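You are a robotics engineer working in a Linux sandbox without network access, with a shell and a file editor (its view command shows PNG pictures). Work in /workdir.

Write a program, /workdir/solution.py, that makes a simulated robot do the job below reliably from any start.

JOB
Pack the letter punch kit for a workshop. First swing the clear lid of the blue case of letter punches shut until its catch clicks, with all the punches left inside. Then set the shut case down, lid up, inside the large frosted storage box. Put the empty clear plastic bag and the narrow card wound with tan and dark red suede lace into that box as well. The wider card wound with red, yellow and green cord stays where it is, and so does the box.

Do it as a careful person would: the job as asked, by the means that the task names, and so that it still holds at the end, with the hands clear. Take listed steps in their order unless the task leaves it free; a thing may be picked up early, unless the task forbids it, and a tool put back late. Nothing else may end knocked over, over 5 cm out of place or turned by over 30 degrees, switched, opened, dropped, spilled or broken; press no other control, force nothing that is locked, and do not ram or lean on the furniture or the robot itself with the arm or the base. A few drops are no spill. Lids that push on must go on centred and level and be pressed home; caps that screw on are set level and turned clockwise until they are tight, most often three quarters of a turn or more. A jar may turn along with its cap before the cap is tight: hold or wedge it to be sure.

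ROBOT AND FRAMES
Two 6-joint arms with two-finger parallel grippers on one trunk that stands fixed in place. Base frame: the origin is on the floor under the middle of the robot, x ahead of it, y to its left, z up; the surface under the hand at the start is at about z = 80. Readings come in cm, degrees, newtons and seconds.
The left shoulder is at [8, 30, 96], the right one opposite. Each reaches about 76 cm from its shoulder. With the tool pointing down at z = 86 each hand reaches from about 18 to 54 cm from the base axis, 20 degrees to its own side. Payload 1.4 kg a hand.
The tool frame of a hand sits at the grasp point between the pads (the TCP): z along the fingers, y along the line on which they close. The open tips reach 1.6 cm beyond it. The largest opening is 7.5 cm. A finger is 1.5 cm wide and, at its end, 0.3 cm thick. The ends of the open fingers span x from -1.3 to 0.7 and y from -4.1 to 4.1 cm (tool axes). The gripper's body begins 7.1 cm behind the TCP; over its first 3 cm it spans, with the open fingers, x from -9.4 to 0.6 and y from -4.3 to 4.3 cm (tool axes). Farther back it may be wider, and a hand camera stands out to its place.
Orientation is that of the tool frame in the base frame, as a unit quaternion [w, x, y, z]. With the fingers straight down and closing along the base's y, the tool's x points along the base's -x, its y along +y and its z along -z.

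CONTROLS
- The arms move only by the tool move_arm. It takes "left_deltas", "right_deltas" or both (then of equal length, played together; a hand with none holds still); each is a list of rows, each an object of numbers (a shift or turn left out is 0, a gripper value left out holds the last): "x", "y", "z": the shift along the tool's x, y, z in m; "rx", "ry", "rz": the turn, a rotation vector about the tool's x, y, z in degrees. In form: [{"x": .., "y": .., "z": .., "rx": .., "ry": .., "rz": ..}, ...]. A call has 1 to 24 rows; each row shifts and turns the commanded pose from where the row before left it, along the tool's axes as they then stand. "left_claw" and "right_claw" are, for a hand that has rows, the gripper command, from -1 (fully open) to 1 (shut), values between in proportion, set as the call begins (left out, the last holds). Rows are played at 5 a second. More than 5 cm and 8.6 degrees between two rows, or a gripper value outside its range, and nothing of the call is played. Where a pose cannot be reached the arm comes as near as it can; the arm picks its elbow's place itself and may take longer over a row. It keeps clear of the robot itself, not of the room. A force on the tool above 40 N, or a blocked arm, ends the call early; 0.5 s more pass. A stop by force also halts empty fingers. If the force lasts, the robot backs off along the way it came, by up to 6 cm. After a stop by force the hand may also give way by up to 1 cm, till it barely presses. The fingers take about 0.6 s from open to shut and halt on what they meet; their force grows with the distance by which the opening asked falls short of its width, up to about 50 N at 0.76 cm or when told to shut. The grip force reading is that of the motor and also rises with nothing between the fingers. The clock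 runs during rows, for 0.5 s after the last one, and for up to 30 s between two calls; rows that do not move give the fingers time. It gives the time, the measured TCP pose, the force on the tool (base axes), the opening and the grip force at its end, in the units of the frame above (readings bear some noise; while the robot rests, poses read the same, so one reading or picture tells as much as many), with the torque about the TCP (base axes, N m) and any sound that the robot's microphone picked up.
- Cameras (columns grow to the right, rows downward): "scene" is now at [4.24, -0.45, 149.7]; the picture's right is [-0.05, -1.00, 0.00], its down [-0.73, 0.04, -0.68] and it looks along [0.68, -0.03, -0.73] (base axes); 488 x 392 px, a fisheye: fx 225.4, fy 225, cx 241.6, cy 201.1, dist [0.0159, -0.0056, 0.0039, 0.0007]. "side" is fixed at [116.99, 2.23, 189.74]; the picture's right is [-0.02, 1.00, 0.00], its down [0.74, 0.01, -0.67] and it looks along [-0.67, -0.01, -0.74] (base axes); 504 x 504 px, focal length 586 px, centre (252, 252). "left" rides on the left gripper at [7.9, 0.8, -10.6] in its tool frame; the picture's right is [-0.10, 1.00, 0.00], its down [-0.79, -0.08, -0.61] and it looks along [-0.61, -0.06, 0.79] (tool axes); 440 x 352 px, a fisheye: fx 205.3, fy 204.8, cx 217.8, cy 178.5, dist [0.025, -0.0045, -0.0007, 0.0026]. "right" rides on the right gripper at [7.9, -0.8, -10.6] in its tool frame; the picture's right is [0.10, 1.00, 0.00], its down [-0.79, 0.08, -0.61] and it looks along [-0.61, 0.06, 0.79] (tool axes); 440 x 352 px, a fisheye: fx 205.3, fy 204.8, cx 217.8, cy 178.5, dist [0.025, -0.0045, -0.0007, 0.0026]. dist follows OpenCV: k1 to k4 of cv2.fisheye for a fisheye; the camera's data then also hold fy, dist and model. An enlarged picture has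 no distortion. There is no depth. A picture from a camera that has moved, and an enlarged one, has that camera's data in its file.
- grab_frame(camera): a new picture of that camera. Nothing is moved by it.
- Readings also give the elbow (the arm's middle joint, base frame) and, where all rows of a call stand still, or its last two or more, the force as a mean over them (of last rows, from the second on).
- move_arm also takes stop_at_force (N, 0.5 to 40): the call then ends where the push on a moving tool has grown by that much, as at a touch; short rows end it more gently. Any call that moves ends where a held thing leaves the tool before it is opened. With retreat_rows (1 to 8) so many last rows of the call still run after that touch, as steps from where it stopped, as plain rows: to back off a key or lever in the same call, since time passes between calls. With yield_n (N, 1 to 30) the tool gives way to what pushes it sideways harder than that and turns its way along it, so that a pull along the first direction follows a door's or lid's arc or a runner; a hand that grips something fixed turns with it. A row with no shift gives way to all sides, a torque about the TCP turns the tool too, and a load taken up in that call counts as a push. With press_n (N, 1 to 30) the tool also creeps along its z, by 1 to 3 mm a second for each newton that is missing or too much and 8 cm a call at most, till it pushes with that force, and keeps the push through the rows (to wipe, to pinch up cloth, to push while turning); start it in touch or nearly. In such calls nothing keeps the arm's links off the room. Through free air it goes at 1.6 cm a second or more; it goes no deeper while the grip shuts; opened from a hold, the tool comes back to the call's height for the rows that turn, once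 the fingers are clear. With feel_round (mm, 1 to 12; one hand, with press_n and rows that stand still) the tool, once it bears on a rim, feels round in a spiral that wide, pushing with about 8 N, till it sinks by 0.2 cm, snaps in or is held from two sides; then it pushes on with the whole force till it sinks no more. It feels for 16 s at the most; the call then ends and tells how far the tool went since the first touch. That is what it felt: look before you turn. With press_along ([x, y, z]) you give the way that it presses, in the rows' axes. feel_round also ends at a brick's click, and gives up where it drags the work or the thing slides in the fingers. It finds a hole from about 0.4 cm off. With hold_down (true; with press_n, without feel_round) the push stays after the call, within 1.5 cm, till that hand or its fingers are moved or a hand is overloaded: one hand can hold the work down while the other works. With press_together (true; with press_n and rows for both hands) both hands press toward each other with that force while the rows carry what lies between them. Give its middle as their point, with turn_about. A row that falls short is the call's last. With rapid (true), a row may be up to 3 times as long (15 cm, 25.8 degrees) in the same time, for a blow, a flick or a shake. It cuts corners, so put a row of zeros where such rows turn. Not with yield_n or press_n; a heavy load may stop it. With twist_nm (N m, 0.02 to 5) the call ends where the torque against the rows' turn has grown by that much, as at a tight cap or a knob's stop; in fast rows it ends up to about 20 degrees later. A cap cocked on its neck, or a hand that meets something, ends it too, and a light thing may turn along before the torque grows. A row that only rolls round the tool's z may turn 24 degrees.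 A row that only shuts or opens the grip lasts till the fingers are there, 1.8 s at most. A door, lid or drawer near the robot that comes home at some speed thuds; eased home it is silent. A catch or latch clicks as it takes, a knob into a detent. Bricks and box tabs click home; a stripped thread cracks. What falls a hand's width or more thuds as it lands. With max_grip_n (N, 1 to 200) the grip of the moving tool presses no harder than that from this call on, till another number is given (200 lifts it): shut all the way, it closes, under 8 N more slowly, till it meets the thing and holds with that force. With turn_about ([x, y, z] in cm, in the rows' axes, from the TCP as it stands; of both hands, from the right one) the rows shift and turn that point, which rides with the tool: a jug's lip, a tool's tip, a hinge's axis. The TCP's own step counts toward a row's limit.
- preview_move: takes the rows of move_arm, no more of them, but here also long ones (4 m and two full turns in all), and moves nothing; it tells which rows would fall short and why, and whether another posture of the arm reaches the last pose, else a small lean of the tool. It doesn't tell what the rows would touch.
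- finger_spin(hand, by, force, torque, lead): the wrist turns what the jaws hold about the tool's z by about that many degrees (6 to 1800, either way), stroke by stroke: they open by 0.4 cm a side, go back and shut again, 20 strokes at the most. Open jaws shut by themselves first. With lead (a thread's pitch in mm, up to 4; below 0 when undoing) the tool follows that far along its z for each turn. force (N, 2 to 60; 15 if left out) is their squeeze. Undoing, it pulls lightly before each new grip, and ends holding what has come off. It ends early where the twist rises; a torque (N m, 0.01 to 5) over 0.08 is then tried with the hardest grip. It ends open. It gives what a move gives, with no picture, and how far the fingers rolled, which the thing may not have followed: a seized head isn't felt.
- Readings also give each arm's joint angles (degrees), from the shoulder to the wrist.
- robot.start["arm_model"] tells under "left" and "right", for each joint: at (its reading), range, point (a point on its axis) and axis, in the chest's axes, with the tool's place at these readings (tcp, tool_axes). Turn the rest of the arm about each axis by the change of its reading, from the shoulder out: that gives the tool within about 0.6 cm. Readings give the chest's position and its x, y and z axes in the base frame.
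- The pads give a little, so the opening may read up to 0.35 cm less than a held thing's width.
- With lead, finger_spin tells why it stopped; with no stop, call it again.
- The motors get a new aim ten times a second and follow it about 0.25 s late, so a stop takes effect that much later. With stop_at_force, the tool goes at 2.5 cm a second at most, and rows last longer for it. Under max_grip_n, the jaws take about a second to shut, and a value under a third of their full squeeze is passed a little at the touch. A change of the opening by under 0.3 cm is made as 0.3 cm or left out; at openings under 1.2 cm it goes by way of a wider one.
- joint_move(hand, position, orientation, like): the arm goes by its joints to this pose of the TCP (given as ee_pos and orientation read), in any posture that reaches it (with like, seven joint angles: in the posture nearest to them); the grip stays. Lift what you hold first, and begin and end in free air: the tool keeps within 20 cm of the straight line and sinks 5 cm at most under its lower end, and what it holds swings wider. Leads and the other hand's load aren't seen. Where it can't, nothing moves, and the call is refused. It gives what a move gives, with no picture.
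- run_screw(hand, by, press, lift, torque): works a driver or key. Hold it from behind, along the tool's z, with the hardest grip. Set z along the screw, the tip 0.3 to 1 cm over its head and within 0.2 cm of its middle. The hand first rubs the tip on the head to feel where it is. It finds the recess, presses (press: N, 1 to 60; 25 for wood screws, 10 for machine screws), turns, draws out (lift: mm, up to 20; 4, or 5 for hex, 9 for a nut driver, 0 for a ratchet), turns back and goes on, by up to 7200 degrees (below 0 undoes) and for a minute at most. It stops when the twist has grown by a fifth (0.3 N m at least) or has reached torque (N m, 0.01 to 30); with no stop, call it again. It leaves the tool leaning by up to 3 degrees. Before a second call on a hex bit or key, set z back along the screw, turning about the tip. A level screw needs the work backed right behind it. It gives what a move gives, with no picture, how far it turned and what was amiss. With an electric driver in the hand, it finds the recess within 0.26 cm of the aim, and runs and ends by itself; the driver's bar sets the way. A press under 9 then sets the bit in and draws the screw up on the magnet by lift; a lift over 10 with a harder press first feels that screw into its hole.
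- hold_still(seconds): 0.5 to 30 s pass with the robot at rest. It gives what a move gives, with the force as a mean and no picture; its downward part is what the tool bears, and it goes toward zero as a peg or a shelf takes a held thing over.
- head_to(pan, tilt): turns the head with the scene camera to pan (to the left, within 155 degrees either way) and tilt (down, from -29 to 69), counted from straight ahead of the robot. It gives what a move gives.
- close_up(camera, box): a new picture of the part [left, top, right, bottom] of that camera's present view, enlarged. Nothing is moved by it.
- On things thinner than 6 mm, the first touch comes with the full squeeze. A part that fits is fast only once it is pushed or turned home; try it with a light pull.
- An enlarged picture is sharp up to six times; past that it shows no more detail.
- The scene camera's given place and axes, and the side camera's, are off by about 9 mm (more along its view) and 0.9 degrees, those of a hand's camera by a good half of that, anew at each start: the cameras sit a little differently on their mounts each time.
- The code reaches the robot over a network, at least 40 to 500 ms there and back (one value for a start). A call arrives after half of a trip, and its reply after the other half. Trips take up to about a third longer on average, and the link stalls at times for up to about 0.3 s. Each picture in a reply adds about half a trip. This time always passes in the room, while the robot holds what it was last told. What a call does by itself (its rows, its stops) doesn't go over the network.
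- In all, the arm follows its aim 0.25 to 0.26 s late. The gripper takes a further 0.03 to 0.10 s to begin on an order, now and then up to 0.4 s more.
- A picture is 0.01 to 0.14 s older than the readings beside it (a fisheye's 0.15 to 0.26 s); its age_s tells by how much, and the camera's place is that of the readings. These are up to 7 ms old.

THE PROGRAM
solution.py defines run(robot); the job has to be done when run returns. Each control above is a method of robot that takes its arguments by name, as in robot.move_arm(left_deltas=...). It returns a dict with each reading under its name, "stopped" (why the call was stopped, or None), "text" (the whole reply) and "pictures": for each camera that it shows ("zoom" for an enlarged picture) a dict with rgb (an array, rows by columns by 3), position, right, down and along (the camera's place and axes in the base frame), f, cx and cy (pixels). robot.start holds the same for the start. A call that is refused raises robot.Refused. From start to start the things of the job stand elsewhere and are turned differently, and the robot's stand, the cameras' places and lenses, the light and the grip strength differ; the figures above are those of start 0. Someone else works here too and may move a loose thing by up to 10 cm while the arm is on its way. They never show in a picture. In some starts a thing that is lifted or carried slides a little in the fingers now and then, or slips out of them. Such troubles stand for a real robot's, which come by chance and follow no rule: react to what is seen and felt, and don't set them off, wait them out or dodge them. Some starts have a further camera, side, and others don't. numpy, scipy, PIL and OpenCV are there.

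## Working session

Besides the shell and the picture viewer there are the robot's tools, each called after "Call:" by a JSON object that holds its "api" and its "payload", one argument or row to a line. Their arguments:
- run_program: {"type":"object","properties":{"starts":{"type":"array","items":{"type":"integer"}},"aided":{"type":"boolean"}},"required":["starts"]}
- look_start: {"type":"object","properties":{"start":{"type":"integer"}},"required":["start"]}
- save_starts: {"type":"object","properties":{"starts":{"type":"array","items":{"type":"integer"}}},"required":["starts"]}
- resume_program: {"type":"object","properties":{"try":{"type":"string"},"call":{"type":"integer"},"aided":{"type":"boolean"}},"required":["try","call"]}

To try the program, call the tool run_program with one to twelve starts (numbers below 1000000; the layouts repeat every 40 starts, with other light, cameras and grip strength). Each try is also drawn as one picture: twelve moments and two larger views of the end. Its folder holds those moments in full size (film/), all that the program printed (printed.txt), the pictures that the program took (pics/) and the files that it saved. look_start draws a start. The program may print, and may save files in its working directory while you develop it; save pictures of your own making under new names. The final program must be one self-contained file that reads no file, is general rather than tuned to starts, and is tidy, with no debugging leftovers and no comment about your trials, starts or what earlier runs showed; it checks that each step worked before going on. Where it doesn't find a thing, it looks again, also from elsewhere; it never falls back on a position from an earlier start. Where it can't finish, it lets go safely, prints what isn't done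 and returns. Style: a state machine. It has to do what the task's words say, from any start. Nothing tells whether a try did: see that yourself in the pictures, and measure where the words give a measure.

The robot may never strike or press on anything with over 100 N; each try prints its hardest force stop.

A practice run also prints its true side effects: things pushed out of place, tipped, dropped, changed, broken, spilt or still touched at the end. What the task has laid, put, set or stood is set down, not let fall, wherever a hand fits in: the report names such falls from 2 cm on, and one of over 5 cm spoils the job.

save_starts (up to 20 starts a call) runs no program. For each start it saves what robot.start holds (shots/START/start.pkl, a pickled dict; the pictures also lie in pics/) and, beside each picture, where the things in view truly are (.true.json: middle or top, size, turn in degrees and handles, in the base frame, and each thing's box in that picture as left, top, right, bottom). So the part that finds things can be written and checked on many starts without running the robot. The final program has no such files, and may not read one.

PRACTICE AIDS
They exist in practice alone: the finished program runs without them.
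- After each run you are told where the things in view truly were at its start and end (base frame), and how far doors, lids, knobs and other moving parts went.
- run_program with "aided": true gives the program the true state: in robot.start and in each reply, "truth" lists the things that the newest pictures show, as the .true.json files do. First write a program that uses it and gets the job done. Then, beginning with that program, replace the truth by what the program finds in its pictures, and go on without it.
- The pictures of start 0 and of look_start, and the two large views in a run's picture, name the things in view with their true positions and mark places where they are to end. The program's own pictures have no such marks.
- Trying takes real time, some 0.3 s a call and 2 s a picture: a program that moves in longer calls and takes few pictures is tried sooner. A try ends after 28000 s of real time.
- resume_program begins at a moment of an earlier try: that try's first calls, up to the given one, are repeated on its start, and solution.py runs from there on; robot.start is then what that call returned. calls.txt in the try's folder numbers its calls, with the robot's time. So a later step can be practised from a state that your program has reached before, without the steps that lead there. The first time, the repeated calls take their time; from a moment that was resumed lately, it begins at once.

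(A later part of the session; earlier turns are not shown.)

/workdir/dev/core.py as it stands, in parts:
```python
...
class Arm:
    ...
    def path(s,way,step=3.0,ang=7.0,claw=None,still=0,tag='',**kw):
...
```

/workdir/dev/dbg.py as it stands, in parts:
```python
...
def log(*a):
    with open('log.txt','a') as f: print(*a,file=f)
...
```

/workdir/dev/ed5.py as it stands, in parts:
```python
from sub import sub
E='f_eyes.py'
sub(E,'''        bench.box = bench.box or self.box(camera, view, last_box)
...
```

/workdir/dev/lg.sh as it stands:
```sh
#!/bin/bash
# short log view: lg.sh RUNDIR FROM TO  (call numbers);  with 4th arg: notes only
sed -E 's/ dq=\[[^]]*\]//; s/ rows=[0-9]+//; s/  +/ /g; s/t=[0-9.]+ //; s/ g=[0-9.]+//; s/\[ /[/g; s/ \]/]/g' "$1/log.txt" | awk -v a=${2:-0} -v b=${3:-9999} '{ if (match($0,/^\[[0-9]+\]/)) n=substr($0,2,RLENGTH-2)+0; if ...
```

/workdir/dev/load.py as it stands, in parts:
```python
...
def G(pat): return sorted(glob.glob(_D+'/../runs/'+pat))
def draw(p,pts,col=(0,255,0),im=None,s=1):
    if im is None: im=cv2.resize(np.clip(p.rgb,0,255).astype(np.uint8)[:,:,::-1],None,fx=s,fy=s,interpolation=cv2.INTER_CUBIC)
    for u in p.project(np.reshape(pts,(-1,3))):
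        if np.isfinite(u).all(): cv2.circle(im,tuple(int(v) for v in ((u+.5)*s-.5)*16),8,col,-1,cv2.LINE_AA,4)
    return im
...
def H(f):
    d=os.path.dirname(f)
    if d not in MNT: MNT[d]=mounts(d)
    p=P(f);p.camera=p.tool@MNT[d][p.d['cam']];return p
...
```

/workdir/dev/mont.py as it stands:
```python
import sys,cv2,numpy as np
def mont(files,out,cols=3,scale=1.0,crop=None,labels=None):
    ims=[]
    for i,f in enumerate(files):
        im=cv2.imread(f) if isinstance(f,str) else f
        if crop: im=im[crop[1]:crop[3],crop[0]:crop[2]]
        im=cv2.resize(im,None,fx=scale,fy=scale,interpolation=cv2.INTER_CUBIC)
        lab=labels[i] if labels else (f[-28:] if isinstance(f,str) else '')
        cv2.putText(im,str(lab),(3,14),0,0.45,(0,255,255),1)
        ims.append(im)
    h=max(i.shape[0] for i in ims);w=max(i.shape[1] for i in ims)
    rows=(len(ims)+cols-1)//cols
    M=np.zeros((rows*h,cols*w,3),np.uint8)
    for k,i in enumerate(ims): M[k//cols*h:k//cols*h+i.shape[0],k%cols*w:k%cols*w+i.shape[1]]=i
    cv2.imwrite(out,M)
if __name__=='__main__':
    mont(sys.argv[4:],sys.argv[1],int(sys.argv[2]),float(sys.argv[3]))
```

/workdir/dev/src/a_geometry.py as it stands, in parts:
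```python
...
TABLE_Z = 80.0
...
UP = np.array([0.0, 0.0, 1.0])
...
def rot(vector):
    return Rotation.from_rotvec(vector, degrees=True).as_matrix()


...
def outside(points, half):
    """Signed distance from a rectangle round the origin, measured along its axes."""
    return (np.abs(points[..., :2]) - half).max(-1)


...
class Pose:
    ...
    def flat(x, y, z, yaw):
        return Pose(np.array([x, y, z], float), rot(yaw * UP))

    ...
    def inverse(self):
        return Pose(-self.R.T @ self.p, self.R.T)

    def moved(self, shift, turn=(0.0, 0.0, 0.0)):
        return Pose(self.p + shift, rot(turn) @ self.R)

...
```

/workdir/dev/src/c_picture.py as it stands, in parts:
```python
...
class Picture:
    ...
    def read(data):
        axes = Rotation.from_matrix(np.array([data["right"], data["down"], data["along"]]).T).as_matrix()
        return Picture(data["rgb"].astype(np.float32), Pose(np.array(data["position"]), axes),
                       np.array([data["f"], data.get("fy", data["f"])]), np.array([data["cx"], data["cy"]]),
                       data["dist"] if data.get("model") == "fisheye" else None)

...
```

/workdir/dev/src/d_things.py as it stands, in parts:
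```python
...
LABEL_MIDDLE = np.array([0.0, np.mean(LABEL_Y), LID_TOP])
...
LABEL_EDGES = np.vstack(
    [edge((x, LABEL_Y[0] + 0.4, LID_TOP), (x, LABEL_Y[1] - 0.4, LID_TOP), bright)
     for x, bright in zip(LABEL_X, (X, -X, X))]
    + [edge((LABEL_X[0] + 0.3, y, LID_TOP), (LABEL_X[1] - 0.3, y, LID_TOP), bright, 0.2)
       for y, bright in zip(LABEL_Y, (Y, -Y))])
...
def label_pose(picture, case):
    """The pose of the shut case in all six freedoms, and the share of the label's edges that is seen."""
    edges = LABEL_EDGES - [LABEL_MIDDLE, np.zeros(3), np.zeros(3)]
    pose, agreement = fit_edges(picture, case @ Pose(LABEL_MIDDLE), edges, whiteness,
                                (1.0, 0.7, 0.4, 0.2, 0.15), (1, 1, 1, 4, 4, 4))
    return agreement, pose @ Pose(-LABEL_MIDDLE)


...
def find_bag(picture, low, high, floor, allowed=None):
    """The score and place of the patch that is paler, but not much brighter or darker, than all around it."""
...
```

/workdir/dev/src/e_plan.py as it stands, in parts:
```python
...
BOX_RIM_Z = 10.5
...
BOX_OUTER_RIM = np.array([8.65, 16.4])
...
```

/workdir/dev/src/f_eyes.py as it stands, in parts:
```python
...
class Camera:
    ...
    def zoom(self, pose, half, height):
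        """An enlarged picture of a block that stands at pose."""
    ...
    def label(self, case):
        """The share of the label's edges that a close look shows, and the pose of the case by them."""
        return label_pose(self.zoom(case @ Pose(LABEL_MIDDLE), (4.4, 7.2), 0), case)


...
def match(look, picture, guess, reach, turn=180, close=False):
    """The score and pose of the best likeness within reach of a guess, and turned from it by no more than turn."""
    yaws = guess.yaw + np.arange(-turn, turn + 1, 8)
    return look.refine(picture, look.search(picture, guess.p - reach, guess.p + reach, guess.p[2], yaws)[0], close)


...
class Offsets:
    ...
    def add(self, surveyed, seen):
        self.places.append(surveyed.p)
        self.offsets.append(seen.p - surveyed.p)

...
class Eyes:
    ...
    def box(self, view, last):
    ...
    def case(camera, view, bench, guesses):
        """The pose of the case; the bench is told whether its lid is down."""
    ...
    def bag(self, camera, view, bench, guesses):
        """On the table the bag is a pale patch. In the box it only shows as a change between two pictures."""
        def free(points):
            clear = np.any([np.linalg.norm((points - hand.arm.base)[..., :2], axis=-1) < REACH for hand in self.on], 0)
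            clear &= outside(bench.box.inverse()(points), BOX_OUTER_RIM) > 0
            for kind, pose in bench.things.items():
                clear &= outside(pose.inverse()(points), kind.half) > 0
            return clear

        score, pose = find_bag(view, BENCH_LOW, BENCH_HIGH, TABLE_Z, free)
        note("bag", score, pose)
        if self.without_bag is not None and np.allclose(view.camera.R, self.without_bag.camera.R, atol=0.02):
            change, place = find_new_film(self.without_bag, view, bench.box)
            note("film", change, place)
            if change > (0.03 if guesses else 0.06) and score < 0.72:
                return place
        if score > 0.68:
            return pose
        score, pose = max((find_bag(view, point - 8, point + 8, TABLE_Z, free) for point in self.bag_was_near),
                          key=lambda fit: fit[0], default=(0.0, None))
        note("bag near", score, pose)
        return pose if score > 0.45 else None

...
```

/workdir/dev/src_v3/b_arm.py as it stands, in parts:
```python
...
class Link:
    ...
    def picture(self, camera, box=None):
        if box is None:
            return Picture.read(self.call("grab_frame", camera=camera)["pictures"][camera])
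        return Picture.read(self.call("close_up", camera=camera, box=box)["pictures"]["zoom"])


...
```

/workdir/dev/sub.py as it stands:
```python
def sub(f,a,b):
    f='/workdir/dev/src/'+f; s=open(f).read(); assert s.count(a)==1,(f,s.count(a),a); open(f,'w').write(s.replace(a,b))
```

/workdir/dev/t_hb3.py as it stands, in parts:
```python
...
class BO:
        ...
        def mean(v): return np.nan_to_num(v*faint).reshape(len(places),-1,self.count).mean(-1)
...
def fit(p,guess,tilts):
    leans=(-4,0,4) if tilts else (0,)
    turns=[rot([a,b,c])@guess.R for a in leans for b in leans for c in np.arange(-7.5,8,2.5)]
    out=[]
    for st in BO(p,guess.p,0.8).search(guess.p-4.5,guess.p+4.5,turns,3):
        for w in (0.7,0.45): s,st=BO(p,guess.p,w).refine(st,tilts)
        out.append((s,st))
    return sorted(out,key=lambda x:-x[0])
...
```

```bash
cd /workdir; W=190 dev/lg.sh runs/022_start127 0 150 n | head -110; ls runs/022_start127 | tr '\n' ' ' | cut -c1-3000
```

```text
== PREPARE
[5] TRUTH LID [[49.1, 5.0, 85.7], 105.0] CASE [[42.3, 5.0, 81.4], -90.0, 0] BAG [[42.5, 24.0, 81.2], 84.6] BOX [[37.7, -22.8, 85.2], -86.0, 0] CARD [[47.9, 49.5, 81.2], -175.0, 0]
== SURVEY
 > box 0.93 <38.36 -22.29 79.92 y4.1>
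 > case 0.78 <43.47 5.28 80.00 y-0.2> 0.37 <48.05 13.40 80.00 y-55.8> 0.29
 > card 0.64 <47.90 49.47 80.00 y-169.2>
 > bag 0.79 <43.25 23.48 80.00 y0.0>
== SHUT_LID
 > hand wide 0.67 <42.09 6.81 80.00 y-8.2>
 > hand case 0.65 <42.14 6.73 80.00 y-7.8>
[37] left p=[41.28, 10.37, 86.59] lag=[0.5 0.15 1.24] [-0.7 -0.6 0.1] F=[0.8, 0.2, 4.7] w=0.0 ['heard: click']
== SURVEY
[41] TRUTH LID [[42.5, 5.0, 84.7], -0.0]
 > box 0.92 <38.38 -22.29 79.92 y4.1>
 > case 0.38 <40.61 3.71 80.00 y25.9> 0.86 <43.18 5.16 80.00 y-0.3> 0.78
 > card 0.64 <47.89 49.45 80.00 y-169.3>
 > bag 0.77 <43.23 23.50 80.00 y0.0>
 > plan case -0.27 0.48
== APPROACH case left src [43.2 5.2 80.] 0 tgt [43. 6. 80.] 120 table tilt 15
 > hand wide 0.64 <42.13 6.31 80.00 y-5.7>
 > hand case 0.68 <42.19 6.27 80.00 y-5.5>
 > hand label 0.93 <41.92 6.75 79.81 y-5.3 t[3.5 3.]>
== ALIGN
 > hand label 0.91 <42.71 6.43 79.90 y-5.2 t[2.8 1.5]>
 > align 4.20 0.57 [0.48 -0.52 -1.83] [-0.85 -0.63 -0.34]
 > hand label 0.88 <42.83 6.36 79.94 y-5.3 t[2.8 1.5]>
 > align 2.70 0.08 [0.05 -0.05 -1.01] [-0.18 -0.31 0.03]
 > hand label 0.90 <42.84 6.29 79.93 y-5.3 t[2.8 1.8]>
 > align 1.60 0.10 [0.06 -0.07 -0.91] [-0.11 -0.07 0.02]
 > hand label 0.88 <42.92 6.23 79.93 y-5.2 t[2.7 1.7]>
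 > align 0.80 0.07 [0.06 -0.07 -0.06] [-0.3 -0.28 0.02]
== GRASP
 > grasped [0.16 -0.27 2.54]
== LIFT
[73] TRUTH LID [[41.6, 5.6, 100.2], 0.1] CASE [[41.5, 5.5, 96.9], -90.0, 2]
 > held 0.67 <-0.13 -0.37 -0.19 y-0.0 t[-0.7 2.2]>
== CARRY
[76] TRUTH LID [[41.3, 6.2, 100.8], 0.1] CASE [[41.8, 5.9, 97.6], 35.0, 6]
 > held 0.63 <-0.02 0.00 -0.00 y-0.0 t[-0. 0.4]>
== SET_DOWN
[80] TRUTH LID [[41.6, 6.3, 87.2], 0.1] CASE [[41.9, 6.1, 83.9], 35.0, 4]
 > held 0.68 <0.01 -0.01 -0.00 y-0.0 t[-0.1 -0.]>
 > set down [-0.06 0.06 -0.16]
== RELEASE
== SURVEY
[95] TRUTH LID [[42.2, 5.8, 84.7], -0.0] CASE [[42.3, 5.7, 81.4], 35.0, 0]
 > box 0.93 <38.40 -22.29 79.89 y4.1>
 > case 0.38 <41.25 9.23 80.00 y-55.8> 0.75 <42.83 6.21 80.00 y125.7> 0.78
 > card 0.64 <47.91 49.47 80.00 y-169.2>
 > bag 0.77 <43.22 23.57 80.00 y0.0>
 > plan case 1.52 1.52
== SIGHT_BOX
 > hand box 0.80 <38.29 -22.86 79.80 y5.8>
== APPROACH case right src [42.8 6.2 80.] 126 tgt [37.9 -15.8 80.3] -176 box tilt 25
 > hand wide 0.75 <42.94 8.51 80.00 y127.4>
 > hand case 0.75 <42.87 8.54 80.00 y127.5>
 > hand label 0.53 <42.05 7.91 80.79 y127.3 t[2.4 -3.]>
== RECOVER
== SURVEY
 > box 0.94 <38.39 -22.29 79.90 y4.2>
 > case 0.38 <41.25 9.22 80.00 y-55.8> 0.75 <42.83 6.22 80.00 y125.8> 0.78
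 > card 0.64 <47.91 49.47 80.00 y-169.2>
 > bag 0.77 <43.22 23.55 80.00 y0.0>
 > plan case 1.52 1.52
== SIGHT_BOX
 > hand box 0.81 <37.82 -22.89 80.07 y5.5>
== APPROACH case right src [42.8 6.2 80.] 126 tgt [37.9 -15.8 80.3] -176 box tilt 25
 > hand wide 0.74 <42.86 8.52 80.00 y127.4>
 > hand case 0.75 <42.87 8.59 80.00 y127.5>
 > hand label 0.53 <42.03 7.94 80.82 y127.2 t[2.5 -2.9]>
== RECOVER
== SURVEY
 > box 0.93 <38.40 -22.29 79.89 y4.1>
 > case 0.38 <41.25 9.23 80.00 y-55.8> 0.75 <42.83 6.21 80.00 y125.7> 0.78
 > card 0.64 <47.89 49.47 80.00 y-169.1>
 > bag 0.77 <43.17 23.45 80.00 y0.0>
 > plan case 1.44 1.44
== SIGHT_BOX
 > hand box 0.81 <37.80 -22.86 80.14 y5.9>
== APPROACH case right src [42.8 6.2 80.] 126 tgt [37.9 -15.8 80.3] -176 box tilt 25
 > hand wide 0.74 <42.91 8.51 80.00 y127.6>
 > hand case 0.75 <42.90 8.58 80.00 y127.6>
 > hand label 0.54 <42.09 7.93 80.79 y127.2 t[2.4 -2.8]>
== RECOVER
== SURVEY
 > box 0.93 <38.42 -22.30 79.86 y4.1>
 > case 0.38 <41.24 9.24 80.00 y-55.8> 0.75 <42.83 6.22 80.00 y125.7> 0.78
 > card 0.64 <47.89 49.46 80.00 y-169.4>
 > bag 0.77 <43.23 23.54 80.00 y0.0>
 > plan case 1.06 1.06
== SIGHT_BOX
calls.txt film film.png log.txt p005_left.pkl p006_left.pkl p011_right.pkl p012_right.pkl p014_scene.pkl p015_scene.pkl p016_scene.pkl p017_scene.pkl p022_left.pkl p023_left.pkl p041_scene.pkl p042_scene.pkl p043_scene.pkl p044_scene.pkl p049_left.pkl p050_left.pkl p051_left.pkl p054_left.pkl p057_left.pkl p060_left.pkl p063_left.pkl p073_left.pkl p076_left.pkl p080_left.pkl p095_scene.pkl p096_scene.pkl p097_scene.pkl p098_scene.pkl p103_right.pkl p106_right.pkl p107_right.pkl p108_right.pkl p112_scene.pkl p113_scene.pkl p114_scene.pkl p115_scene.pkl p120_right.pkl p123_right.pkl p124_right.pkl p125_right.pkl p129_scene.pkl p130_scene.pkl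 p131_scene.pkl p132_scene.pkl p137_right.pkl p140_right.pkl p141_right.pkl p142_right.pkl p146_scene.pkl p147_scene.pkl p148_scene.pkl p149_scene.pkl p154_right.pkl p157_right.pkl p158_right.pkl p159_right.pkl p163_scene.pkl p164_scene.pkl p165_scene.pkl p166_scene.pkl p171_right.pkl p174_right.pkl p175_right.pkl p176_right.pkl p180_scene.pkl p181_scene.pkl p182_scene.pkl p183_scene.pkl p188_right.pkl p191_right.pkl p192_right.pkl p193_right.pkl p197_scene.pkl p198_scene.pkl p199_scene.pkl p200_scene.pkl p205_right.pkl p208_right.pkl p209_right.pkl p210_right.pkl p214_scene.pkl p215_scene.pkl p216_scene.pkl p217_scene.pkl p222_right.pkl p225_right.pkl p226_right.pkl p227_right.pkl p231_scene.pkl p232_scene.pkl p233_scene.pkl p234_scene.pkl p239_right.pkl p242_right.pkl p243_right.pkl p244_right.pkl p248_scene.pkl p249_scene.pkl p250_scene.pkl p251_scene.pkl p256_right.pkl p259_right.pkl p260_right.pkl p261_right.pkl p265_scene.pkl p266_scene.pkl p267_scene.pkl p268_scene.pkl p273_right.pkl p276_right.pkl p277_right.pkl p278_right.pkl p282_scene.pkl p283_scene.pkl p284_scene.pkl p285_scene.pkl pics printed.txt solution.py 
```

```bash
cd /workdir/dev; cat load.py; cat pm.py; python3 pm.py view/a.png 3 1 ../runs/022_start127/p106_right.pkl ../runs/022_start127/p107_right.pkl ../runs/022_start127/p108_right.pkl; ls view | head -3; pwd
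```

```text
import pickle,glob,json,os,time
_D=os.path.dirname(os.path.abspath(__file__))
for _f in sorted(glob.glob(_D+'/src/*.py')): exec(compile(open(_f).read(),_f,'exec'))
def truths(s):
    T={}
    for f in glob.glob(f'{_D}/../shots/{s%40}/pics/*.true.json'):
        for t in json.load(open(f))['things']:
            if t['name']!='letter punch' and 'top' not in t: T[t['name']]=t
    return T
def bench_from(T):
    c=T['letter punch case'];b=T['frosted storage box'];k=T['suede lace card'];g=T['clear cord bag']
    case=Pose.flat(*c['centre'][:2],c['foot_top_z'][0],c['yaw']+90); case=case@Pose.flat(0.2,0,0,0)
    return Bench(Pose.flat(*b['centre'][:2],80,wrap(b['yaw']+90,180)),{CASE:case,BAG:Pose.flat(*g['centre'][:2],80,0),CARD:Pose.flat(*k['centre'][:2],k['foot_top_z'][0],k['yaw'])},T['punch case lid']['now'])
class FakeRobot:
    def __init__(s,n): s.start=pickle.load(open(f'{_D}/../shots/{n}/start.pkl','rb'))
def P(f):
    d=pickle.load(open(f,'rb')); p=Picture.read(d['pic']); p.d=d; p.name=f.split('runs/')[-1][:-4]
    p.T={t['name']:t for t in d['truth'] or [] if t['name']!='letter punch' and 'top' not in t}
    if d['cam'] in('left','right'):
        r=d['read'];w,x,y,z=r[d['cam']+'_orientation'];p.tool=Pose(np.array(r[d['cam']+'_ee_pos']),Rotation.from_quat([x,y,z,w]).as_matrix())
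    return p
def G(pat): return sorted(glob.glob(_D+'/../runs/'+pat))
def draw(p,pts,col=(0,255,0),im=None,s=1):
    if im is None: im=cv2.resize(np.clip(p.rgb,0,255).astype(np.uint8)[:,:,::-1],None,fx=s,fy=s,interpolation=cv2.INTER_CUBIC)
    for u in p.project(np.reshape(pts,(-1,3))):
        if np.isfinite(u).all(): cv2.circle(im,tuple(int(v) for v in ((u+.5)*s-.5)*16),8,col,-1,cv2.LINE_AA,4)
    return im
from mont import mont
def calib(d):
    out={}
    for f in glob.glob(d+'/p00[68]_*cal.pkl'):
        p=P(f);p.camera=p.tool.inverse()@p.camera
        out[p.d['cam']]=fit_edges(p,Pose(np.zeros(3)),FINGER_EDGES,warmth,(0.9,0.5,0.25,0.15),(0.4,0.4,0.4,0.6,0.6,0.6))[0]
    return out
def fixcam(p,C):
    p.camera=p.tool@C[p.d['cam']].inverse()@p.tool.inverse()@p.camera
def mounts(d):
    out={}
    for side,n in (('left',0),('right',0)):
        p=P(sorted(glob.glob(f'{d}/p*_{side}*.pkl'))[1]);m=p.tool.inverse()@p.camera;p.camera=m
        C,a=fit_edges(p,Pose(np.zeros(3)),FINGER_EDGES,warmth,(0.9,0.5,0.25,0.15),(0.4,0.4,0.4,0.6,0.6,0.6))
        out[side]=C.inverse()@m;out[side+'C']=(C,a)
    return out
MNT={}
def H(f):
    d=os.path.dirname(f)
    if d not in MNT: MNT[d]=mounts(d)
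    p=P(f);p.camera=p.tool@MNT[d][p.d['cam']];return p
def tcase(T):
    c=T['letter punch case'];return Pose.flat(*c['centre'][:2],c['centre'][2]-1.4,c['yaw']+90)@Pose.flat(0.2,0,0,0)
NOTES=[]
def note(*a): NOTES.append(a)
import sys,pickle,glob
from mont import mont
fs=sys.argv[4:]
mont([pickle.load(open(f,'rb'))['pic']['rgb'][:,:,::-1].copy() for f in fs],sys.argv[1],int(sys.argv[2]),float(sys.argv[3]),labels=[f.split('runs/')[-1][:-4] for f in fs])
a.png
/workdir/dev
```

View /workdir/dev/view/a.png

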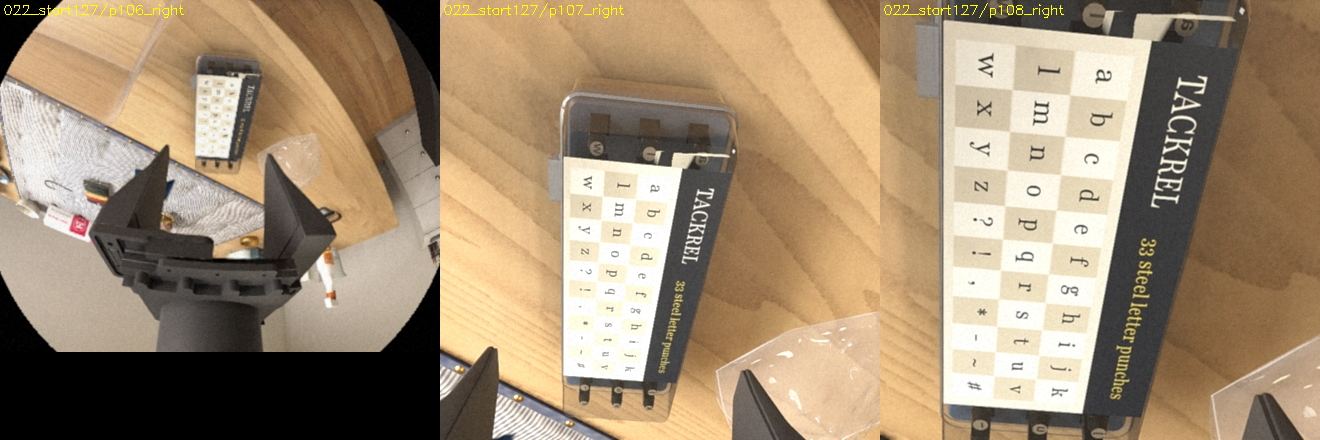

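```bash
cd /workdir/dev; cat > t_l127.py <<'E'
from load import *
p=H('../runs/022_start127/p108_right.pkl')
g=Pose.flat(42.87,8.54,80,127.5)
a,q=label_pose(p,g); print(a,q.p,q.yaw)
im=draw(p,g(LABEL_EDGES[:,0]),(0,0,255),s=2); im=draw(p,q(LABEL_EDGES[:,0]),(0,255,0),im,s=2)
a,q2=label_pose(p,q); print(a,q2.p,q2.yaw)
cv2.imwrite('view/a.png',im)
E
python3 t_l127.py
```

```text
0.5348837209302325 [42.05259801  7.90890172 80.79470341] 127.26479060021985
0.7906976744186046 [41.92946425  7.72347381 80.99713068] 126.72940421902581
```

View /workdir/dev/view/a.png

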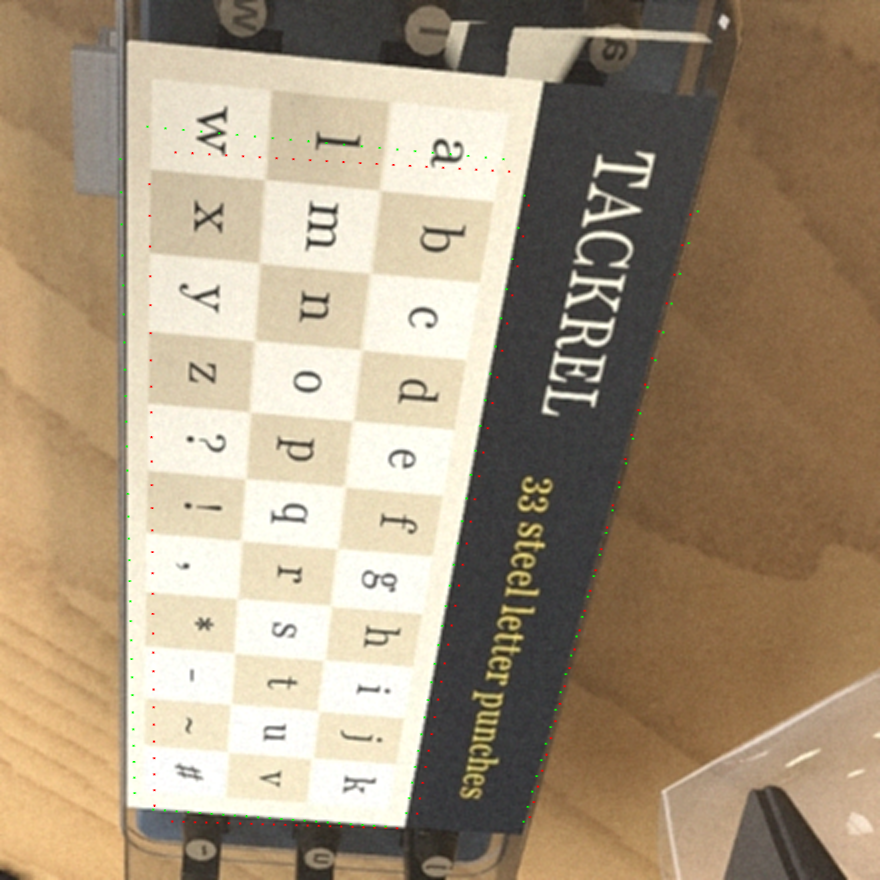

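```bash
cd /workdir/dev; cat > t_lab3.py <<'E'
from load import *
import re,sys
items=[]
for d in G('019_*')+G('02[012]_*'):
    if not os.path.exists(d+'/log.txt'): continue
    L=open(d+'/log.txt').read().split('\n'); n0=0
    for i,l in enumerate(L):
        m=re.match(r'\s+> hand case (\S+) <(\S+) (\S+) (\S+) y(\S+?)>',l)
        if m and i+2<len(L) and 'hand label' in L[i+2]:
            k=re.match(r'\[(\d+)\] pic (\w+)',L[i+1])
            n0+=1
            if n0<5: items.append((f'{d}/p{int(k[1]):03d}_{k[2]}.pkl',Pose.flat(*map(float,m.groups()[1:]))))
print(len(items))
out=[]
for f,g in items:
    p=H(f); ray=g(LABEL_MIDDLE)-p.camera.p; ray/=np.linalg.norm(ray)
    t=time.time()
    a,q=label_pose(p,g)
    r=[label_pose(p,g.moved(s*ray)) for s in (-1.5,1.5)]
    r2=label_pose(p,q)
    out.append((a,r[0][0],r[1][0],r2[0]))
    best=max([(a,q)]+r,key=lambda x:x[0])
    if a<0.8 or np.linalg.norm(best[1].p-q.p)>0.4: print(p.name,np.round(out[-1],2),(q.p-g.p).round(2),(best[1].p-g.p).round(2),round(time.time()-t,2))
out=np.array(out); print(np.percentile(out[:,0],[0,5,20,50]),np.percentile(out[:,:3].max(1),[0,5,20,50]))
E
python3 t_lab3.py
```

```text
63
019_start39/p061_left [0.74 0.74 0.74 0.74] [-0.12  0.18  0.23] [-0.12  0.18  0.23] 0.18
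019_start39/p079_left [0.72 0.74 0.74 0.73] [-0.11  0.19  0.25] [-0.1   0.2   0.26] 0.18
019_start39/p149_right [0.77 0.77 0.57 0.77] [-0.32 -1.    0.8 ] [-0.32 -1.    0.8 ] 0.17
019_start39/p207_right [0.79 0.8  0.79 0.79] [ 0.32 -0.4   0.22] [ 0.32 -0.41  0.22] 0.18
019_start5/p171_right [0.8  0.79 0.79 0.79] [ 0.31 -0.35  0.38] [ 0.31 -0.35  0.38] 0.16
020_start100/p052_right [0.78 0.79 0.78 0.78] [-0.16 -0.1   0.05] [-0.15 -0.1   0.06] 0.16
020_start104/p054_right [0.78 0.79 0.8  0.78] [-0.09 -0.61  0.81] [-0.09 -0.6   0.81] 0.14
021_start112/p108_right [0.71 0.71 0.85 0.86] [-0.5  -0.06 -0.6 ] [-0.62 -0.1  -0.65] 0.16
021_start115/p052_right [0.79 0.78 0.79 0.78] [ 0.09 -0.03  0.52] [ 0.09 -0.03  0.52] 0.15
021_start117/p072_left [0.67 0.67 0.67 0.67] [0.12 0.22 0.72] [0.12 0.22 0.72] 0.19
021_start120/p049_left [0.7  0.7  0.71 0.71] [-0.25  0.07 -0.01] [-0.26  0.07 -0.02] 0.17
021_start121/p047_left [0.71 0.71 0.71 0.71] [0.06 0.06 0.51] [0.06 0.06 0.51] 0.19
022_start117/p048_left [0.79 0.8  0.8  0.79] [-0.03  0.26  0.49] [-0.01  0.26  0.5 ] 0.18
022_start123/p052_right [0.8 0.8 0.8 0.8] [0.15 0.01 0.32] [0.15 0.01 0.32] 0.18
022_start124/p050_left [0.71 0.71 0.7  0.7 ] [0.02 0.02 0.26] [0.02 0.02 0.26] 0.2
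022_start125/p050_left [0.67 0.68 0.67 0.67] [-0.17  0.06  0.09] [-0.17  0.06  0.09] 0.19
022_start127/p108_right [0.53 0.78 0.55 0.79] [-0.82 -0.63  0.79] [-0.94 -0.82  1.  ] 0.15
022_start127/p125_right [0.53 0.79 0.53 0.79] [-0.84 -0.65  0.82] [-0.94 -0.81  1.  ] 0.14
022_start127/p142_right [0.54 0.79 0.54 0.79] [-0.81 -0.65  0.79] [-0.93 -0.82  0.98] 0.14
022_start129/p051_right [0.77 0.77 0.77 0.77] [-0.02 -0.23  1.02] [-0.02 -0.23  1.02] 0.13
[0.52713178 0.66666667 0.77364341 0.87596899] [0.66666667 0.70542636 0.79069767 0.88372093]
```

```bash
cd /workdir; W=150 dev/lg.sh runs/022_start119 0 999 n | grep -vE 'hand label|align|held' | cut -c1-130 | awk 'NR<=150'
```

```text
== PREPARE
[5] TRUTH LID [[49.1, 5.0, 85.7], 105.0] CASE [[42.3, 5.0, 81.4], -90.0, 0] BAG [[42.5, 24.0, 81.2], 84.6] BOX [[39.8, -25.3, 85.2
== SURVEY
 > box 0.31 <20.57 -26.07 79.40 y-0.5>
 > box 0.32 <23.14 -21.26 78.65 y0.2>
 > box 0.44 <39.48 -21.33 82.73 y1.9>
== SEARCH
 > box 0.35 <21.94 -22.17 82.24 y0.2>
 > box 0.34 <26.44 -17.90 78.28 y0.2>
 > box 0.34 <26.78 -18.14 76.78 y0.4>
 > box 0.32 <25.90 -20.86 77.47 y0.3>
 > box 0.33 <21.95 -22.61 80.28 y0.2>
 > box 0.62 <39.16 -25.81 82.67 y2.2>
 > case 0.72 <44.09 4.63 80.00 y0.1> 0.34 <47.14 5.83 80.00 y-1.9> 0.43
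 > card 0.61 <38.08 48.34 80.00 y-121.5>
 > bag 0.43 <50.62 56.08 80.00 y0.0>
 > bag near 0.00 None
 > bag 0.44 <50.52 57.48 80.00 y0.0>
 > bag near 0.00 None
 > bag 0.51 <44.59 23.56 80.00 y0.0>
 > bag near 0.00 None
 > bag 0.74 <43.09 23.29 80.00 y0.0>
== SHUT_LID
 > hand wide 0.74 <42.86 4.42 80.00 y-0.4>
 > hand case 0.68 <42.92 4.41 80.00 y-0.5>
[59] left p=[41.57, 7.6, 87.57] lag=[0.44 -0.1 1.22] [-0.9 -0.4 0.1] F=[0.5, -0.4, 4.6] w=0.0 ['heard: click']
== SURVEY
[63] TRUTH LID [[42.5, 5.0, 84.7], -0.0]
 > box 0.61 <39.61 -25.95 82.84 y2.4>
 > box 0.39 <25.77 -20.10 80.43 y0.2>
 > box 0.42 <39.53 -21.55 82.63 y1.7>
 > box 0.33 <25.70 -18.02 73.50 y0.2>
 > case 0.32 <42.41 3.21 80.00 y17.6> 0.73 <44.34 4.08 80.00 y-0.5> 0.78
 > card 0.63 <38.73 48.37 80.00 y-121.6>
 > bag 0.44 <51.90 64.50 80.00 y0.0>
 > bag near 0.00 None
== SEARCH
 > bag 0.45 <52.03 64.72 80.00 y0.0>
 > bag near 0.00 None
 > bag 0.44 <50.66 56.18 80.00 y0.0>
 > bag near 0.00 None
 > bag 0.43 <50.68 56.64 80.00 y0.0>
 > bag near 0.00 None
 > bag 0.45 <51.78 64.11 80.00 y0.0>
 > bag near 0.00 None
 > bag 0.74 <43.19 23.11 80.00 y0.0>
 > plan case 0.77 0.77
== SIGHT_BOX
 > hand box 0.82 <39.87 -25.62 79.92 y2.6>
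== APPROACH case right src [44.3 4.1 80.] 0 tgt [41.1 -20.7 80.3] 2 box tilt 25
 > hand wide 0.91 <42.93 6.26 80.00 y-0.7>
 > hand case 0.89 <42.84 6.31 80.00 y-0.6>
== ALIGN
== GRASP
== ALIGN
== GRASP
 > grasped [-0.13 0.75 2.47]
== LIFT
[132] TRUTH LID [[41.7, 4.2, 99.7], 0.1] CASE [[41.7, 4.3, 96.4], -90.0, 4] BOX [[39.7, -25.7, 85.2], -88.0, 0]
== CARRY
[134] TRUTH LID [[39.8, -19.2, 102.1], 0.1] CASE [[39.4, -19.3, 98.9], -88.0, 4]
 > box moved 0.55 0.55 <38.99 -26.04 84.10 y2.8>
[136] TRUTH CASE [[39.4, -19.4, 98.9], -88.0, 4]
== SET_DOWN
[140] TRUTH LID [[39.5, -21.3, 87.4], 0.1] CASE [[39.2, -21.3, 84.1], -87.0, 1]
 > set down [0.12 0.01 0.15]
== RELEASE
== SURVEY
[153] TRUTH LID [[39.7, -19.4, 85.1], -0.0] CASE [[39.6, -19.4, 81.8], -88.0, 0]
 > box 0.66 <41.33 -27.01 79.05 y2.3>
 > box 0.42 <25.78 -20.16 80.31 y0.3>
 > box 0.29 <40.11 32.51 82.02 y-89.2>
 > box 0.46 <26.23 -21.35 78.49 y0.3>
 > case 0.27 <38.97 -20.92 80.30 y-10.1> 0.56 <41.68 -21.41 80.30 y1.7> 0.73
 > card 0.63 <38.73 48.36 80.00 y-121.8>
 > bag 0.45 <51.89 64.21 80.00 y0.0>
 > bag near 0.00 None
== SEARCH
 > bag 0.46 <52.01 64.70 80.00 y0.0>
 > bag near 0.00 None
 > bag 0.46 <50.53 55.89 80.00 y0.0>
 > bag near 0.00 None
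 > bag 0.45 <50.46 56.03 80.00 y0.0>
 > bag near 0.00 None
 > bag 0.44 <51.92 63.93 80.00 y0.0>
 > bag near 0.00 None
 > bag 0.84 <43.20 23.21 80.00 y0.0>
 > plan bag -0.33 0.75
== APPROACH bag left src [44.8 22.6 80.] 0 tgt [43. 9. 80.] 150 table tilt 15
 > hand bag 0.83 <43.20 23.37 80.00 y0.0>
== ALIGN
== GRASP
 > grasped [0.02 0.01 1.81]
== LIFT
== CARRY
== SET_DOWN
 > set down [0. -0.09 0.22]
== RELEASE
== SURVEY
[208] TRUTH BAG [[41.5, 9.3, 81.5], 84.9]
 > box 0.65 <41.36 -26.97 79.05 y2.5>
 > box 0.45 <26.20 -21.32 78.51 y0.3>
 > box 0.39 <26.24 -26.60 78.42 y0.1>
 > box 0.31 <24.32 -30.99 79.53 y0.1>
 > case 0.27 <38.94 -20.95 80.30 y-10.2> 0.56 <41.67 -21.41 80.30 y1.8> 0.74
 > card 0.63 <38.72 48.37 80.00 y-121.6>
 > bag 0.43 <51.90 64.10 80.00 y0.0>
 > film 0.00 <39.64 -22.54 80.30 y0.0>
 > bag near 0.26 <45.15 5.44 80.00 y0.0>
== SEARCH
 > bag 0.42 <52.28 64.66 80.00 y0.0>
 > bag near 0.27 <46.10 3.61 80.00 y0.0>
 > bag 0.44 <50.54 55.89 80.00 y0.0>
 > bag near 0.26 <45.40 4.18 80.00 y0.0>
 > bag 0.43 <51.56 64.02 80.00 y0.0>
 > bag near 0.27 <45.55 3.68 80.00 y0.0>
 > bag 0.45 <52.06 64.00 80.00 y0.0>
 > film 0.01 <38.10 -20.02 80.30 y0.0>
 > bag near 0.26 <44.88 5.85 80.00 y0.0>
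 > bag 0.67 <42.90 5.61 80.00 y0.0>
 > bag near 0.67 <42.88 5.57 80.00 y0.0>
 > plan bag 1.63 1.63
== SIGHT_BOX
 > hand box 0.79 <40.00 -25.33 80.20 y2.0>
== APPROACH bag right src [44.5 4.9 80.] 105 tgt [41.2 -36. 80.3] 2 box tilt 30
 > hand bag 0.88 <42.11 11.44 80.00 y0.0>
== RECOVER
== SURVEY
 > box 0.65 <41.48 -27.00 78.82 y2.5>
 > box 0.47 <26.25 -21.43 78.37 y0.3>
 > box 0.46 <26.27 -21.43 78.38 y0.3>
 > box 0.42 <26.26 -26.59 78.38 y0.1>
 > case 0.27 <38.96 -20.94 80.30 y-10.2> 0.56 <41.69 -21.42 80.30 y1.8> 0.74
 > card 0.63 <38.72 48.34 80.00 y-121.7>
 > bag 0.44 <52.02 63.95 80.00 y0.0>
 > film 0.00 <38.27 -23.18 80.30 y0.0>
 > bag near 0.26 <44.63 5.76 80.00 y0.0>
== SEARCH
 > bag 0.45 <52.17 64.90 80.00 y0.0>
 > bag near 0.30 <48.77 -0.42 80.00 y0.0>
 > bag 0.47 <50.48 55.87 80.00 y0.0>
 > bag near 0.26 <49.47 -1.66 80.00 y0.0>
 > bag 0.45 <50.14 55.83 80.00 y0.0>
 > bag near 0.29 <47.62 0.80 80.00 y0.0>
 > bag 0.45 <50.37 56.95 80.00 y0.0>
 > film 0.02 <45.74 -22.00 80.30 y0.0>
 > bag near 0.27 <49.00 0.49 80.00 y0.0>
 > bag 0.72 <42.17 6.15 80.00 y0.0>
 > plan bag 1.63 1.63
== SIGHT_BOX
```

```bash
cd /workdir; W=150 dev/lg.sh runs/022_start119 0 999 n | grep -vE 'hand label|align|held|> case|> card|> box 0.[234]|bag near 0.[0-3]|> bag 0.4' | cut -c1-150 | awk 'NR>92' | head -150
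```

```text
== SEARCH
 > film 0.02 <41.36 -23.56 80.30 y0.0>
 > bag near 0.46 <50.78 -3.98 80.00 y0.0>
 > plan bag 0.66 0.66
== SIGHT_BOX
 > hand box 0.79 <40.05 -25.33 80.22 y2.1>
== APPROACH bag right src [52.4 -6.1 80.] 90 tgt [41.1 -34.9 80.3] 3 box tilt 20
 > hand bag 0.30 <49.31 -10.36 80.00 y0.0>
== RECOVER
== SURVEY
 > box 0.66 <41.59 -27.04 78.57 y2.5>
 > film 0.00 <38.18 -21.72 80.30 y0.0>
== SEARCH
 > film 0.01 <38.67 -21.40 80.30 y0.0>
 > bag 0.53 <42.43 -6.42 80.00 y0.0>
 > bag near 0.47 <44.18 -5.96 80.00 y0.0>
 > plan bag 1.04 1.04
== SIGHT_BOX
 > hand box 0.79 <40.39 -26.06 79.89 y2.9>
== APPROACH bag right src [45.7 -8. 80.] 0 tgt [41.1 -35.9 80.3] 2 box tilt 0
 > hand bag 0.62 <40.15 -6.26 80.00 y0.0>
== ALIGN
== GRASP
== RECOVER
== SURVEY
 > box 0.65 <41.50 -27.03 78.67 y2.7>
 > film 0.00 <43.88 -18.54 80.30 y0.0>
== SEARCH
 > film 0.01 <38.85 -17.79 80.30 y0.0>
 > bag 0.53 <42.44 -6.41 80.00 y0.0>
 > bag near 0.54 <42.45 -6.40 80.00 y0.0>
 > plan bag 0.88 0.88
== SIGHT_BOX
 > hand box 0.76 <40.56 -26.11 79.77 y2.8>
== APPROACH bag right src [45.9 -8.2 80.] 0 tgt [41.1 -35.9 80.3] 3 box tilt 0
 > hand bag 0.64 <40.43 -6.55 80.00 y0.0>
== ALIGN
== GRASP
== RECOVER
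== SURVEY
 > box 0.66 <41.57 -27.04 78.59 y2.5>
 > film 0.00 <40.93 -28.30 80.30 y0.0>
== SEARCH
 > film 0.03 <41.90 -25.22 80.30 y0.0>
 > bag near 0.48 <51.25 -4.63 80.00 y0.0>
 > plan bag 0.62 0.62
== SIGHT_BOX
 > hand box 0.83 <40.01 -25.29 80.22 y2.1>
== APPROACH bag right src [55.2 -6.4 80.] 75 tgt [41.1 -35.9 80.3] 2 box tilt 35
 > hand bag 0.35 <46.39 -13.81 80.00 y0.0>
== RECOVER
== SURVEY
 > box 0.66 <41.58 -27.05 78.58 y2.4>
 > film 0.00 <42.10 -27.58 80.30 y0.0>
== SEARCH
 > film 0.03 <45.87 -24.44 80.30 y0.0>
 > bag 0.56 <49.62 -3.39 80.00 y0.0>
 > bag near 0.56 <49.41 -3.34 80.00 y0.0>
 > plan bag -0.05 0.43
== APPROACH bag left src [53.1 -5.2 80.] 30 tgt [43. 9. 80.] 150 table tilt 35
 > hand bag 0.21 <45.94 -0.01 80.00 y0.0>
== ALIGN
== GRASP
== RECOVER
== SURVEY
 > box 0.66 <41.63 -27.08 78.49 y2.5>
 > film 0.00 <37.61 -24.69 80.30 y0.0>
== SEARCH
 > film 0.02 <40.71 -22.35 80.30 y0.0>
 > bag 0.54 <42.41 -6.45 80.00 y0.0>
 > bag near 0.54 <42.43 -6.40 80.00 y0.0>
 > plan bag 0.72 0.72
== SIGHT_BOX
 > hand box 0.75 <40.51 -26.15 79.76 y2.9>
== APPROACH bag right src [46.4 -8.2 80.] 165 tgt [41.1 -35.9 80.3] -178 box tilt 0
 > hand bag 0.63 <40.35 -6.69 80.00 y0.0>
== ALIGN
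== GRASP
== RECOVER
== SURVEY
[596] TRUTH LID [[40.0, -19.9, 85.1], -0.0] CASE [[39.8, -19.9, 81.8], -89.0, 0] BAG [[39.7, -35.3, 82.1], 85.6] BOX [[39.9, -26.2, 85.2], -89.0, 0]
 > box 0.67 <41.57 -27.59 78.86 y1.1>
 > film 0.02 <37.97 -17.41 80.30 y0.0>
== SEARCH
 > film 0.02 <38.50 -18.93 80.30 y0.0>
 > bag 0.55 <50.22 -3.91 80.00 y0.0>
 > bag near 0.55 <50.33 -4.32 80.00 y0.0>
 > plan bag 0.17 0.61
== APPROACH bag left src [54.5 -6.1 80.] 45 tgt [46. 6. 80.] 135 table tilt 40
 > hand bag 0.28 <60.25 -7.06 80.00 y0.0>
== ALIGN
== GRASP
== RECOVER
== SURVEY
[644] TRUTH LID [[39.7, -20.5, 85.1], -0.0] CASE [[39.5, -20.5, 81.8], -90.0, 0] BAG [[39.3, -35.9, 82.1], 85.6] BOX [[39.6, -26.8, 85.2], -89.0, 0]
 > box 0.69 <41.77 -28.44 77.81 y0.3>
 > film 0.02 <38.50 -20.12 80.30 y0.0>
== SEARCH
 > film 0.02 <38.85 -22.26 80.30 y0.0>
 > bag 0.57 <49.18 -3.53 80.00 y0.0>
 > bag near 0.57 <49.25 -3.65 80.00 y0.0>
 > plan bag 0.28 0.28
== SIGHT_BOX
 > hand box 0.82 <39.97 -26.50 80.19 y0.5>
== APPROACH bag right src [53.4 -5.4 80.] 60 tgt [40.5 -37. 80.3] 0 box tilt 35
 > hand bag 0.11 <56.27 7.31 80.00 y0.0>
== ALIGN
== GRASP
== RECOVER
== SURVEY
[694] TRUTH LID [[39.6, -20.6, 85.1], -0.0] CASE [[39.4, -20.7, 81.8], -90.0, 0] BAG [[39.2, -36.1, 82.1], 85.6] BOX [[39.4, -27.0, 85.2], -89.0, 0]
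 > box 0.71 <41.62 -28.62 77.76 y0.4>
 > film 0.01 <37.79 -17.63 80.30 y0.0>
== SEARCH
 > film 0.02 <43.04 -23.12 80.30 y0.0>
 > bag 0.57 <49.08 -3.70 80.00 y0.0>
 > bag near 0.57 <49.08 -3.68 80.00 y0.0>
 > plan bag 0.40 0.40
== SIGHT_BOX
 > hand box 0.83 <39.90 -26.71 80.16 y0.7>
== APPROACH bag right src [53.2 -5.4 80.] 0 tgt [40.4 -36.1 80.3] -180 box tilt 25
 > hand bag 0.61 <41.45 -7.86 80.00 y0.0>
== ALIGN
== GRASP
== ALIGN
== GRASP
== ALIGN
== GRASP
== ALIGN
== GRASP
== ALIGN
== GRASP
== ALIGN
== GRASP
== RECOVER
== SURVEY
[779] TRUTH LID [[39.1, -21.7, 85.1], -0.0] CASE [[38.9, -21.8, 81.8], -88.0, 0] BAG [[39.1, -37.1, 82.1], 85.6] BOX [[39.1, -28.1, 85.2], -88.0, 0]
 > box 0.67 <41.68 -30.08 76.79 y2.2>
 > film 0.05 <36.92 -19.58 80.30 y0.0>
== SEARCH
 > film 0.06 <36.30 -20.31 80.30 y0.0>
 > bag 0.54 <49.15 -5.08 80.00 y0.0>
 > bag near 0.54 <49.20 -5.14 80.00 y0.0>
 > plan card -0.33 0.71
== APPROACH card left src [38.7 48.4 80.] -122 tgt [43. 6. 80.] -90 table tilt 15
 > hand wide 0.75 <37.50 48.91 80.00 y-121.4>
 > hand card 0.69 <37.61 48.92 80.00 y-121.4>
== ALIGN
 > hand card 0.70 <37.57 48.89 79.79 y-120.4>
 > hand card 0.68 <37.67 48.74 79.69 y-120.5>
```

```bash
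cd /workdir/dev; cat > t_lab4.py <<'E'
exec(open('t_lab3.py').read().split("out=[]")[0])
rng=np.random.default_rng(0)
def v0(p,g): return label_pose(p,g)
def v1(p,g):
    f=label_pose(p,g); return max(f,label_pose(p,f[1]),key=lambda x:x[0])
def v2(p,g):
    ray=g(LABEL_MIDDLE)-p.camera.p; ray/=np.linalg.norm(ray)
    return max((label_pose(p,g.moved(s*ray)) for s in (0,-1.8,1.8)),key=lambda x:x[0])
def v3(p,g):
    f=v2(p,g); return max(f,label_pose(p,f[1]),key=lambda x:x[0])
res=[]
for f,g in items[::2]:
    p=H(f); a,ref=v3(p,g)
    ray=g(LABEL_MIDDLE)-p.camera.p; ray/=np.linalg.norm(ray)
    for k in range(5):
        h=Pose.flat(*(ref(LABEL_MIDDLE)-rot(ref.yaw*UP)@LABEL_MIDDLE+rng.uniform(-2.2,2.2)*ray+rng.normal(0,.3,3)),ref.yaw+rng.normal(0,1.5))
        r=[v(p,h) for v in (v0,v1,v2,v3)]
        res.append([(x[0],np.linalg.norm(x[1].p-ref.p)) for x in r])
res=np.array(res)
print('fail',(res[:,:,0]<0.6).mean(0),'wrong accepted',((res[:,:,0]>0.6)&(res[:,:,1]>0.5)).mean(0))
E
python3 t_lab4.py
```

```text
63
fail [0.0125  0.00625 0.00625 0.00625] wrong accepted [0.01875 0.0125  0.      0.     ]
```

```bash
cd /workdir/dev; cp -r src src_v4; cat > ed1.py <<'E'
from sub import sub
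sub('f_eyes.py','''        return label_pose(self.zoom(case @ Pose(LABEL_MIDDLE), (4.4, 7.2), 0), case)
''','''        picture = self.zoom(case @ Pose(LABEL_MIDDLE), (4.4, 7.2), 0)
        ray = case(LABEL_MIDDLE) - picture.camera.p
        fits = [label_pose(picture, case.moved(farther * ray / np.linalg.norm(ray))) for farther in (0.0, -1.8, 1.8)]
        return fits[np.argmax(np.add([agreement for agreement, _ in fits], (0.05, 0.0, 0.0)))]
''')
sub('f_eyes.py','''            clear &= outside(bench.box.inverse()(points), BOX_OUTER_RIM) > 0
''','''            rays = view.camera.p - points
            for height in (0.0, BOX_RIM_Z / 2, BOX_RIM_Z):
                clear &= outside(bench.box.inverse()(points + height * rays / rays[..., 2:]), BOX_OUTER_RIM) > 0
''')
sub('f_eyes.py','''        if score > 0.68:
            return pose
        score, pose = max((find_bag(view, point - 8, point + 8, TABLE_Z, free) for point in self.bag_was_near),
                          key=lambda fit: fit[0], default=(0.0, None))
''','''        if score > 0.68 or guesses:
            return pose if score > 0.68 else None
        score, pose = max((find_bag(view, point - 8, point + 8, TABLE_Z, free) for point in self.bag_was_near),
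                          key=lambda fit: fit[0], default=(0.0, None))
''')
E
python3 ed1.py; grep -n "doubted" src/*.py
```

```text
src/f_eyes.py:122:        self.doubted = []        # surveyed places at which a hand did not see the thing
src/f_eyes.py:216:        confirmed = any(np.linalg.norm(surveyed.p - place) < 1.5 for place in self.doubted)
src/f_eyes.py:226:            self.doubted.append(surveyed.p)
```

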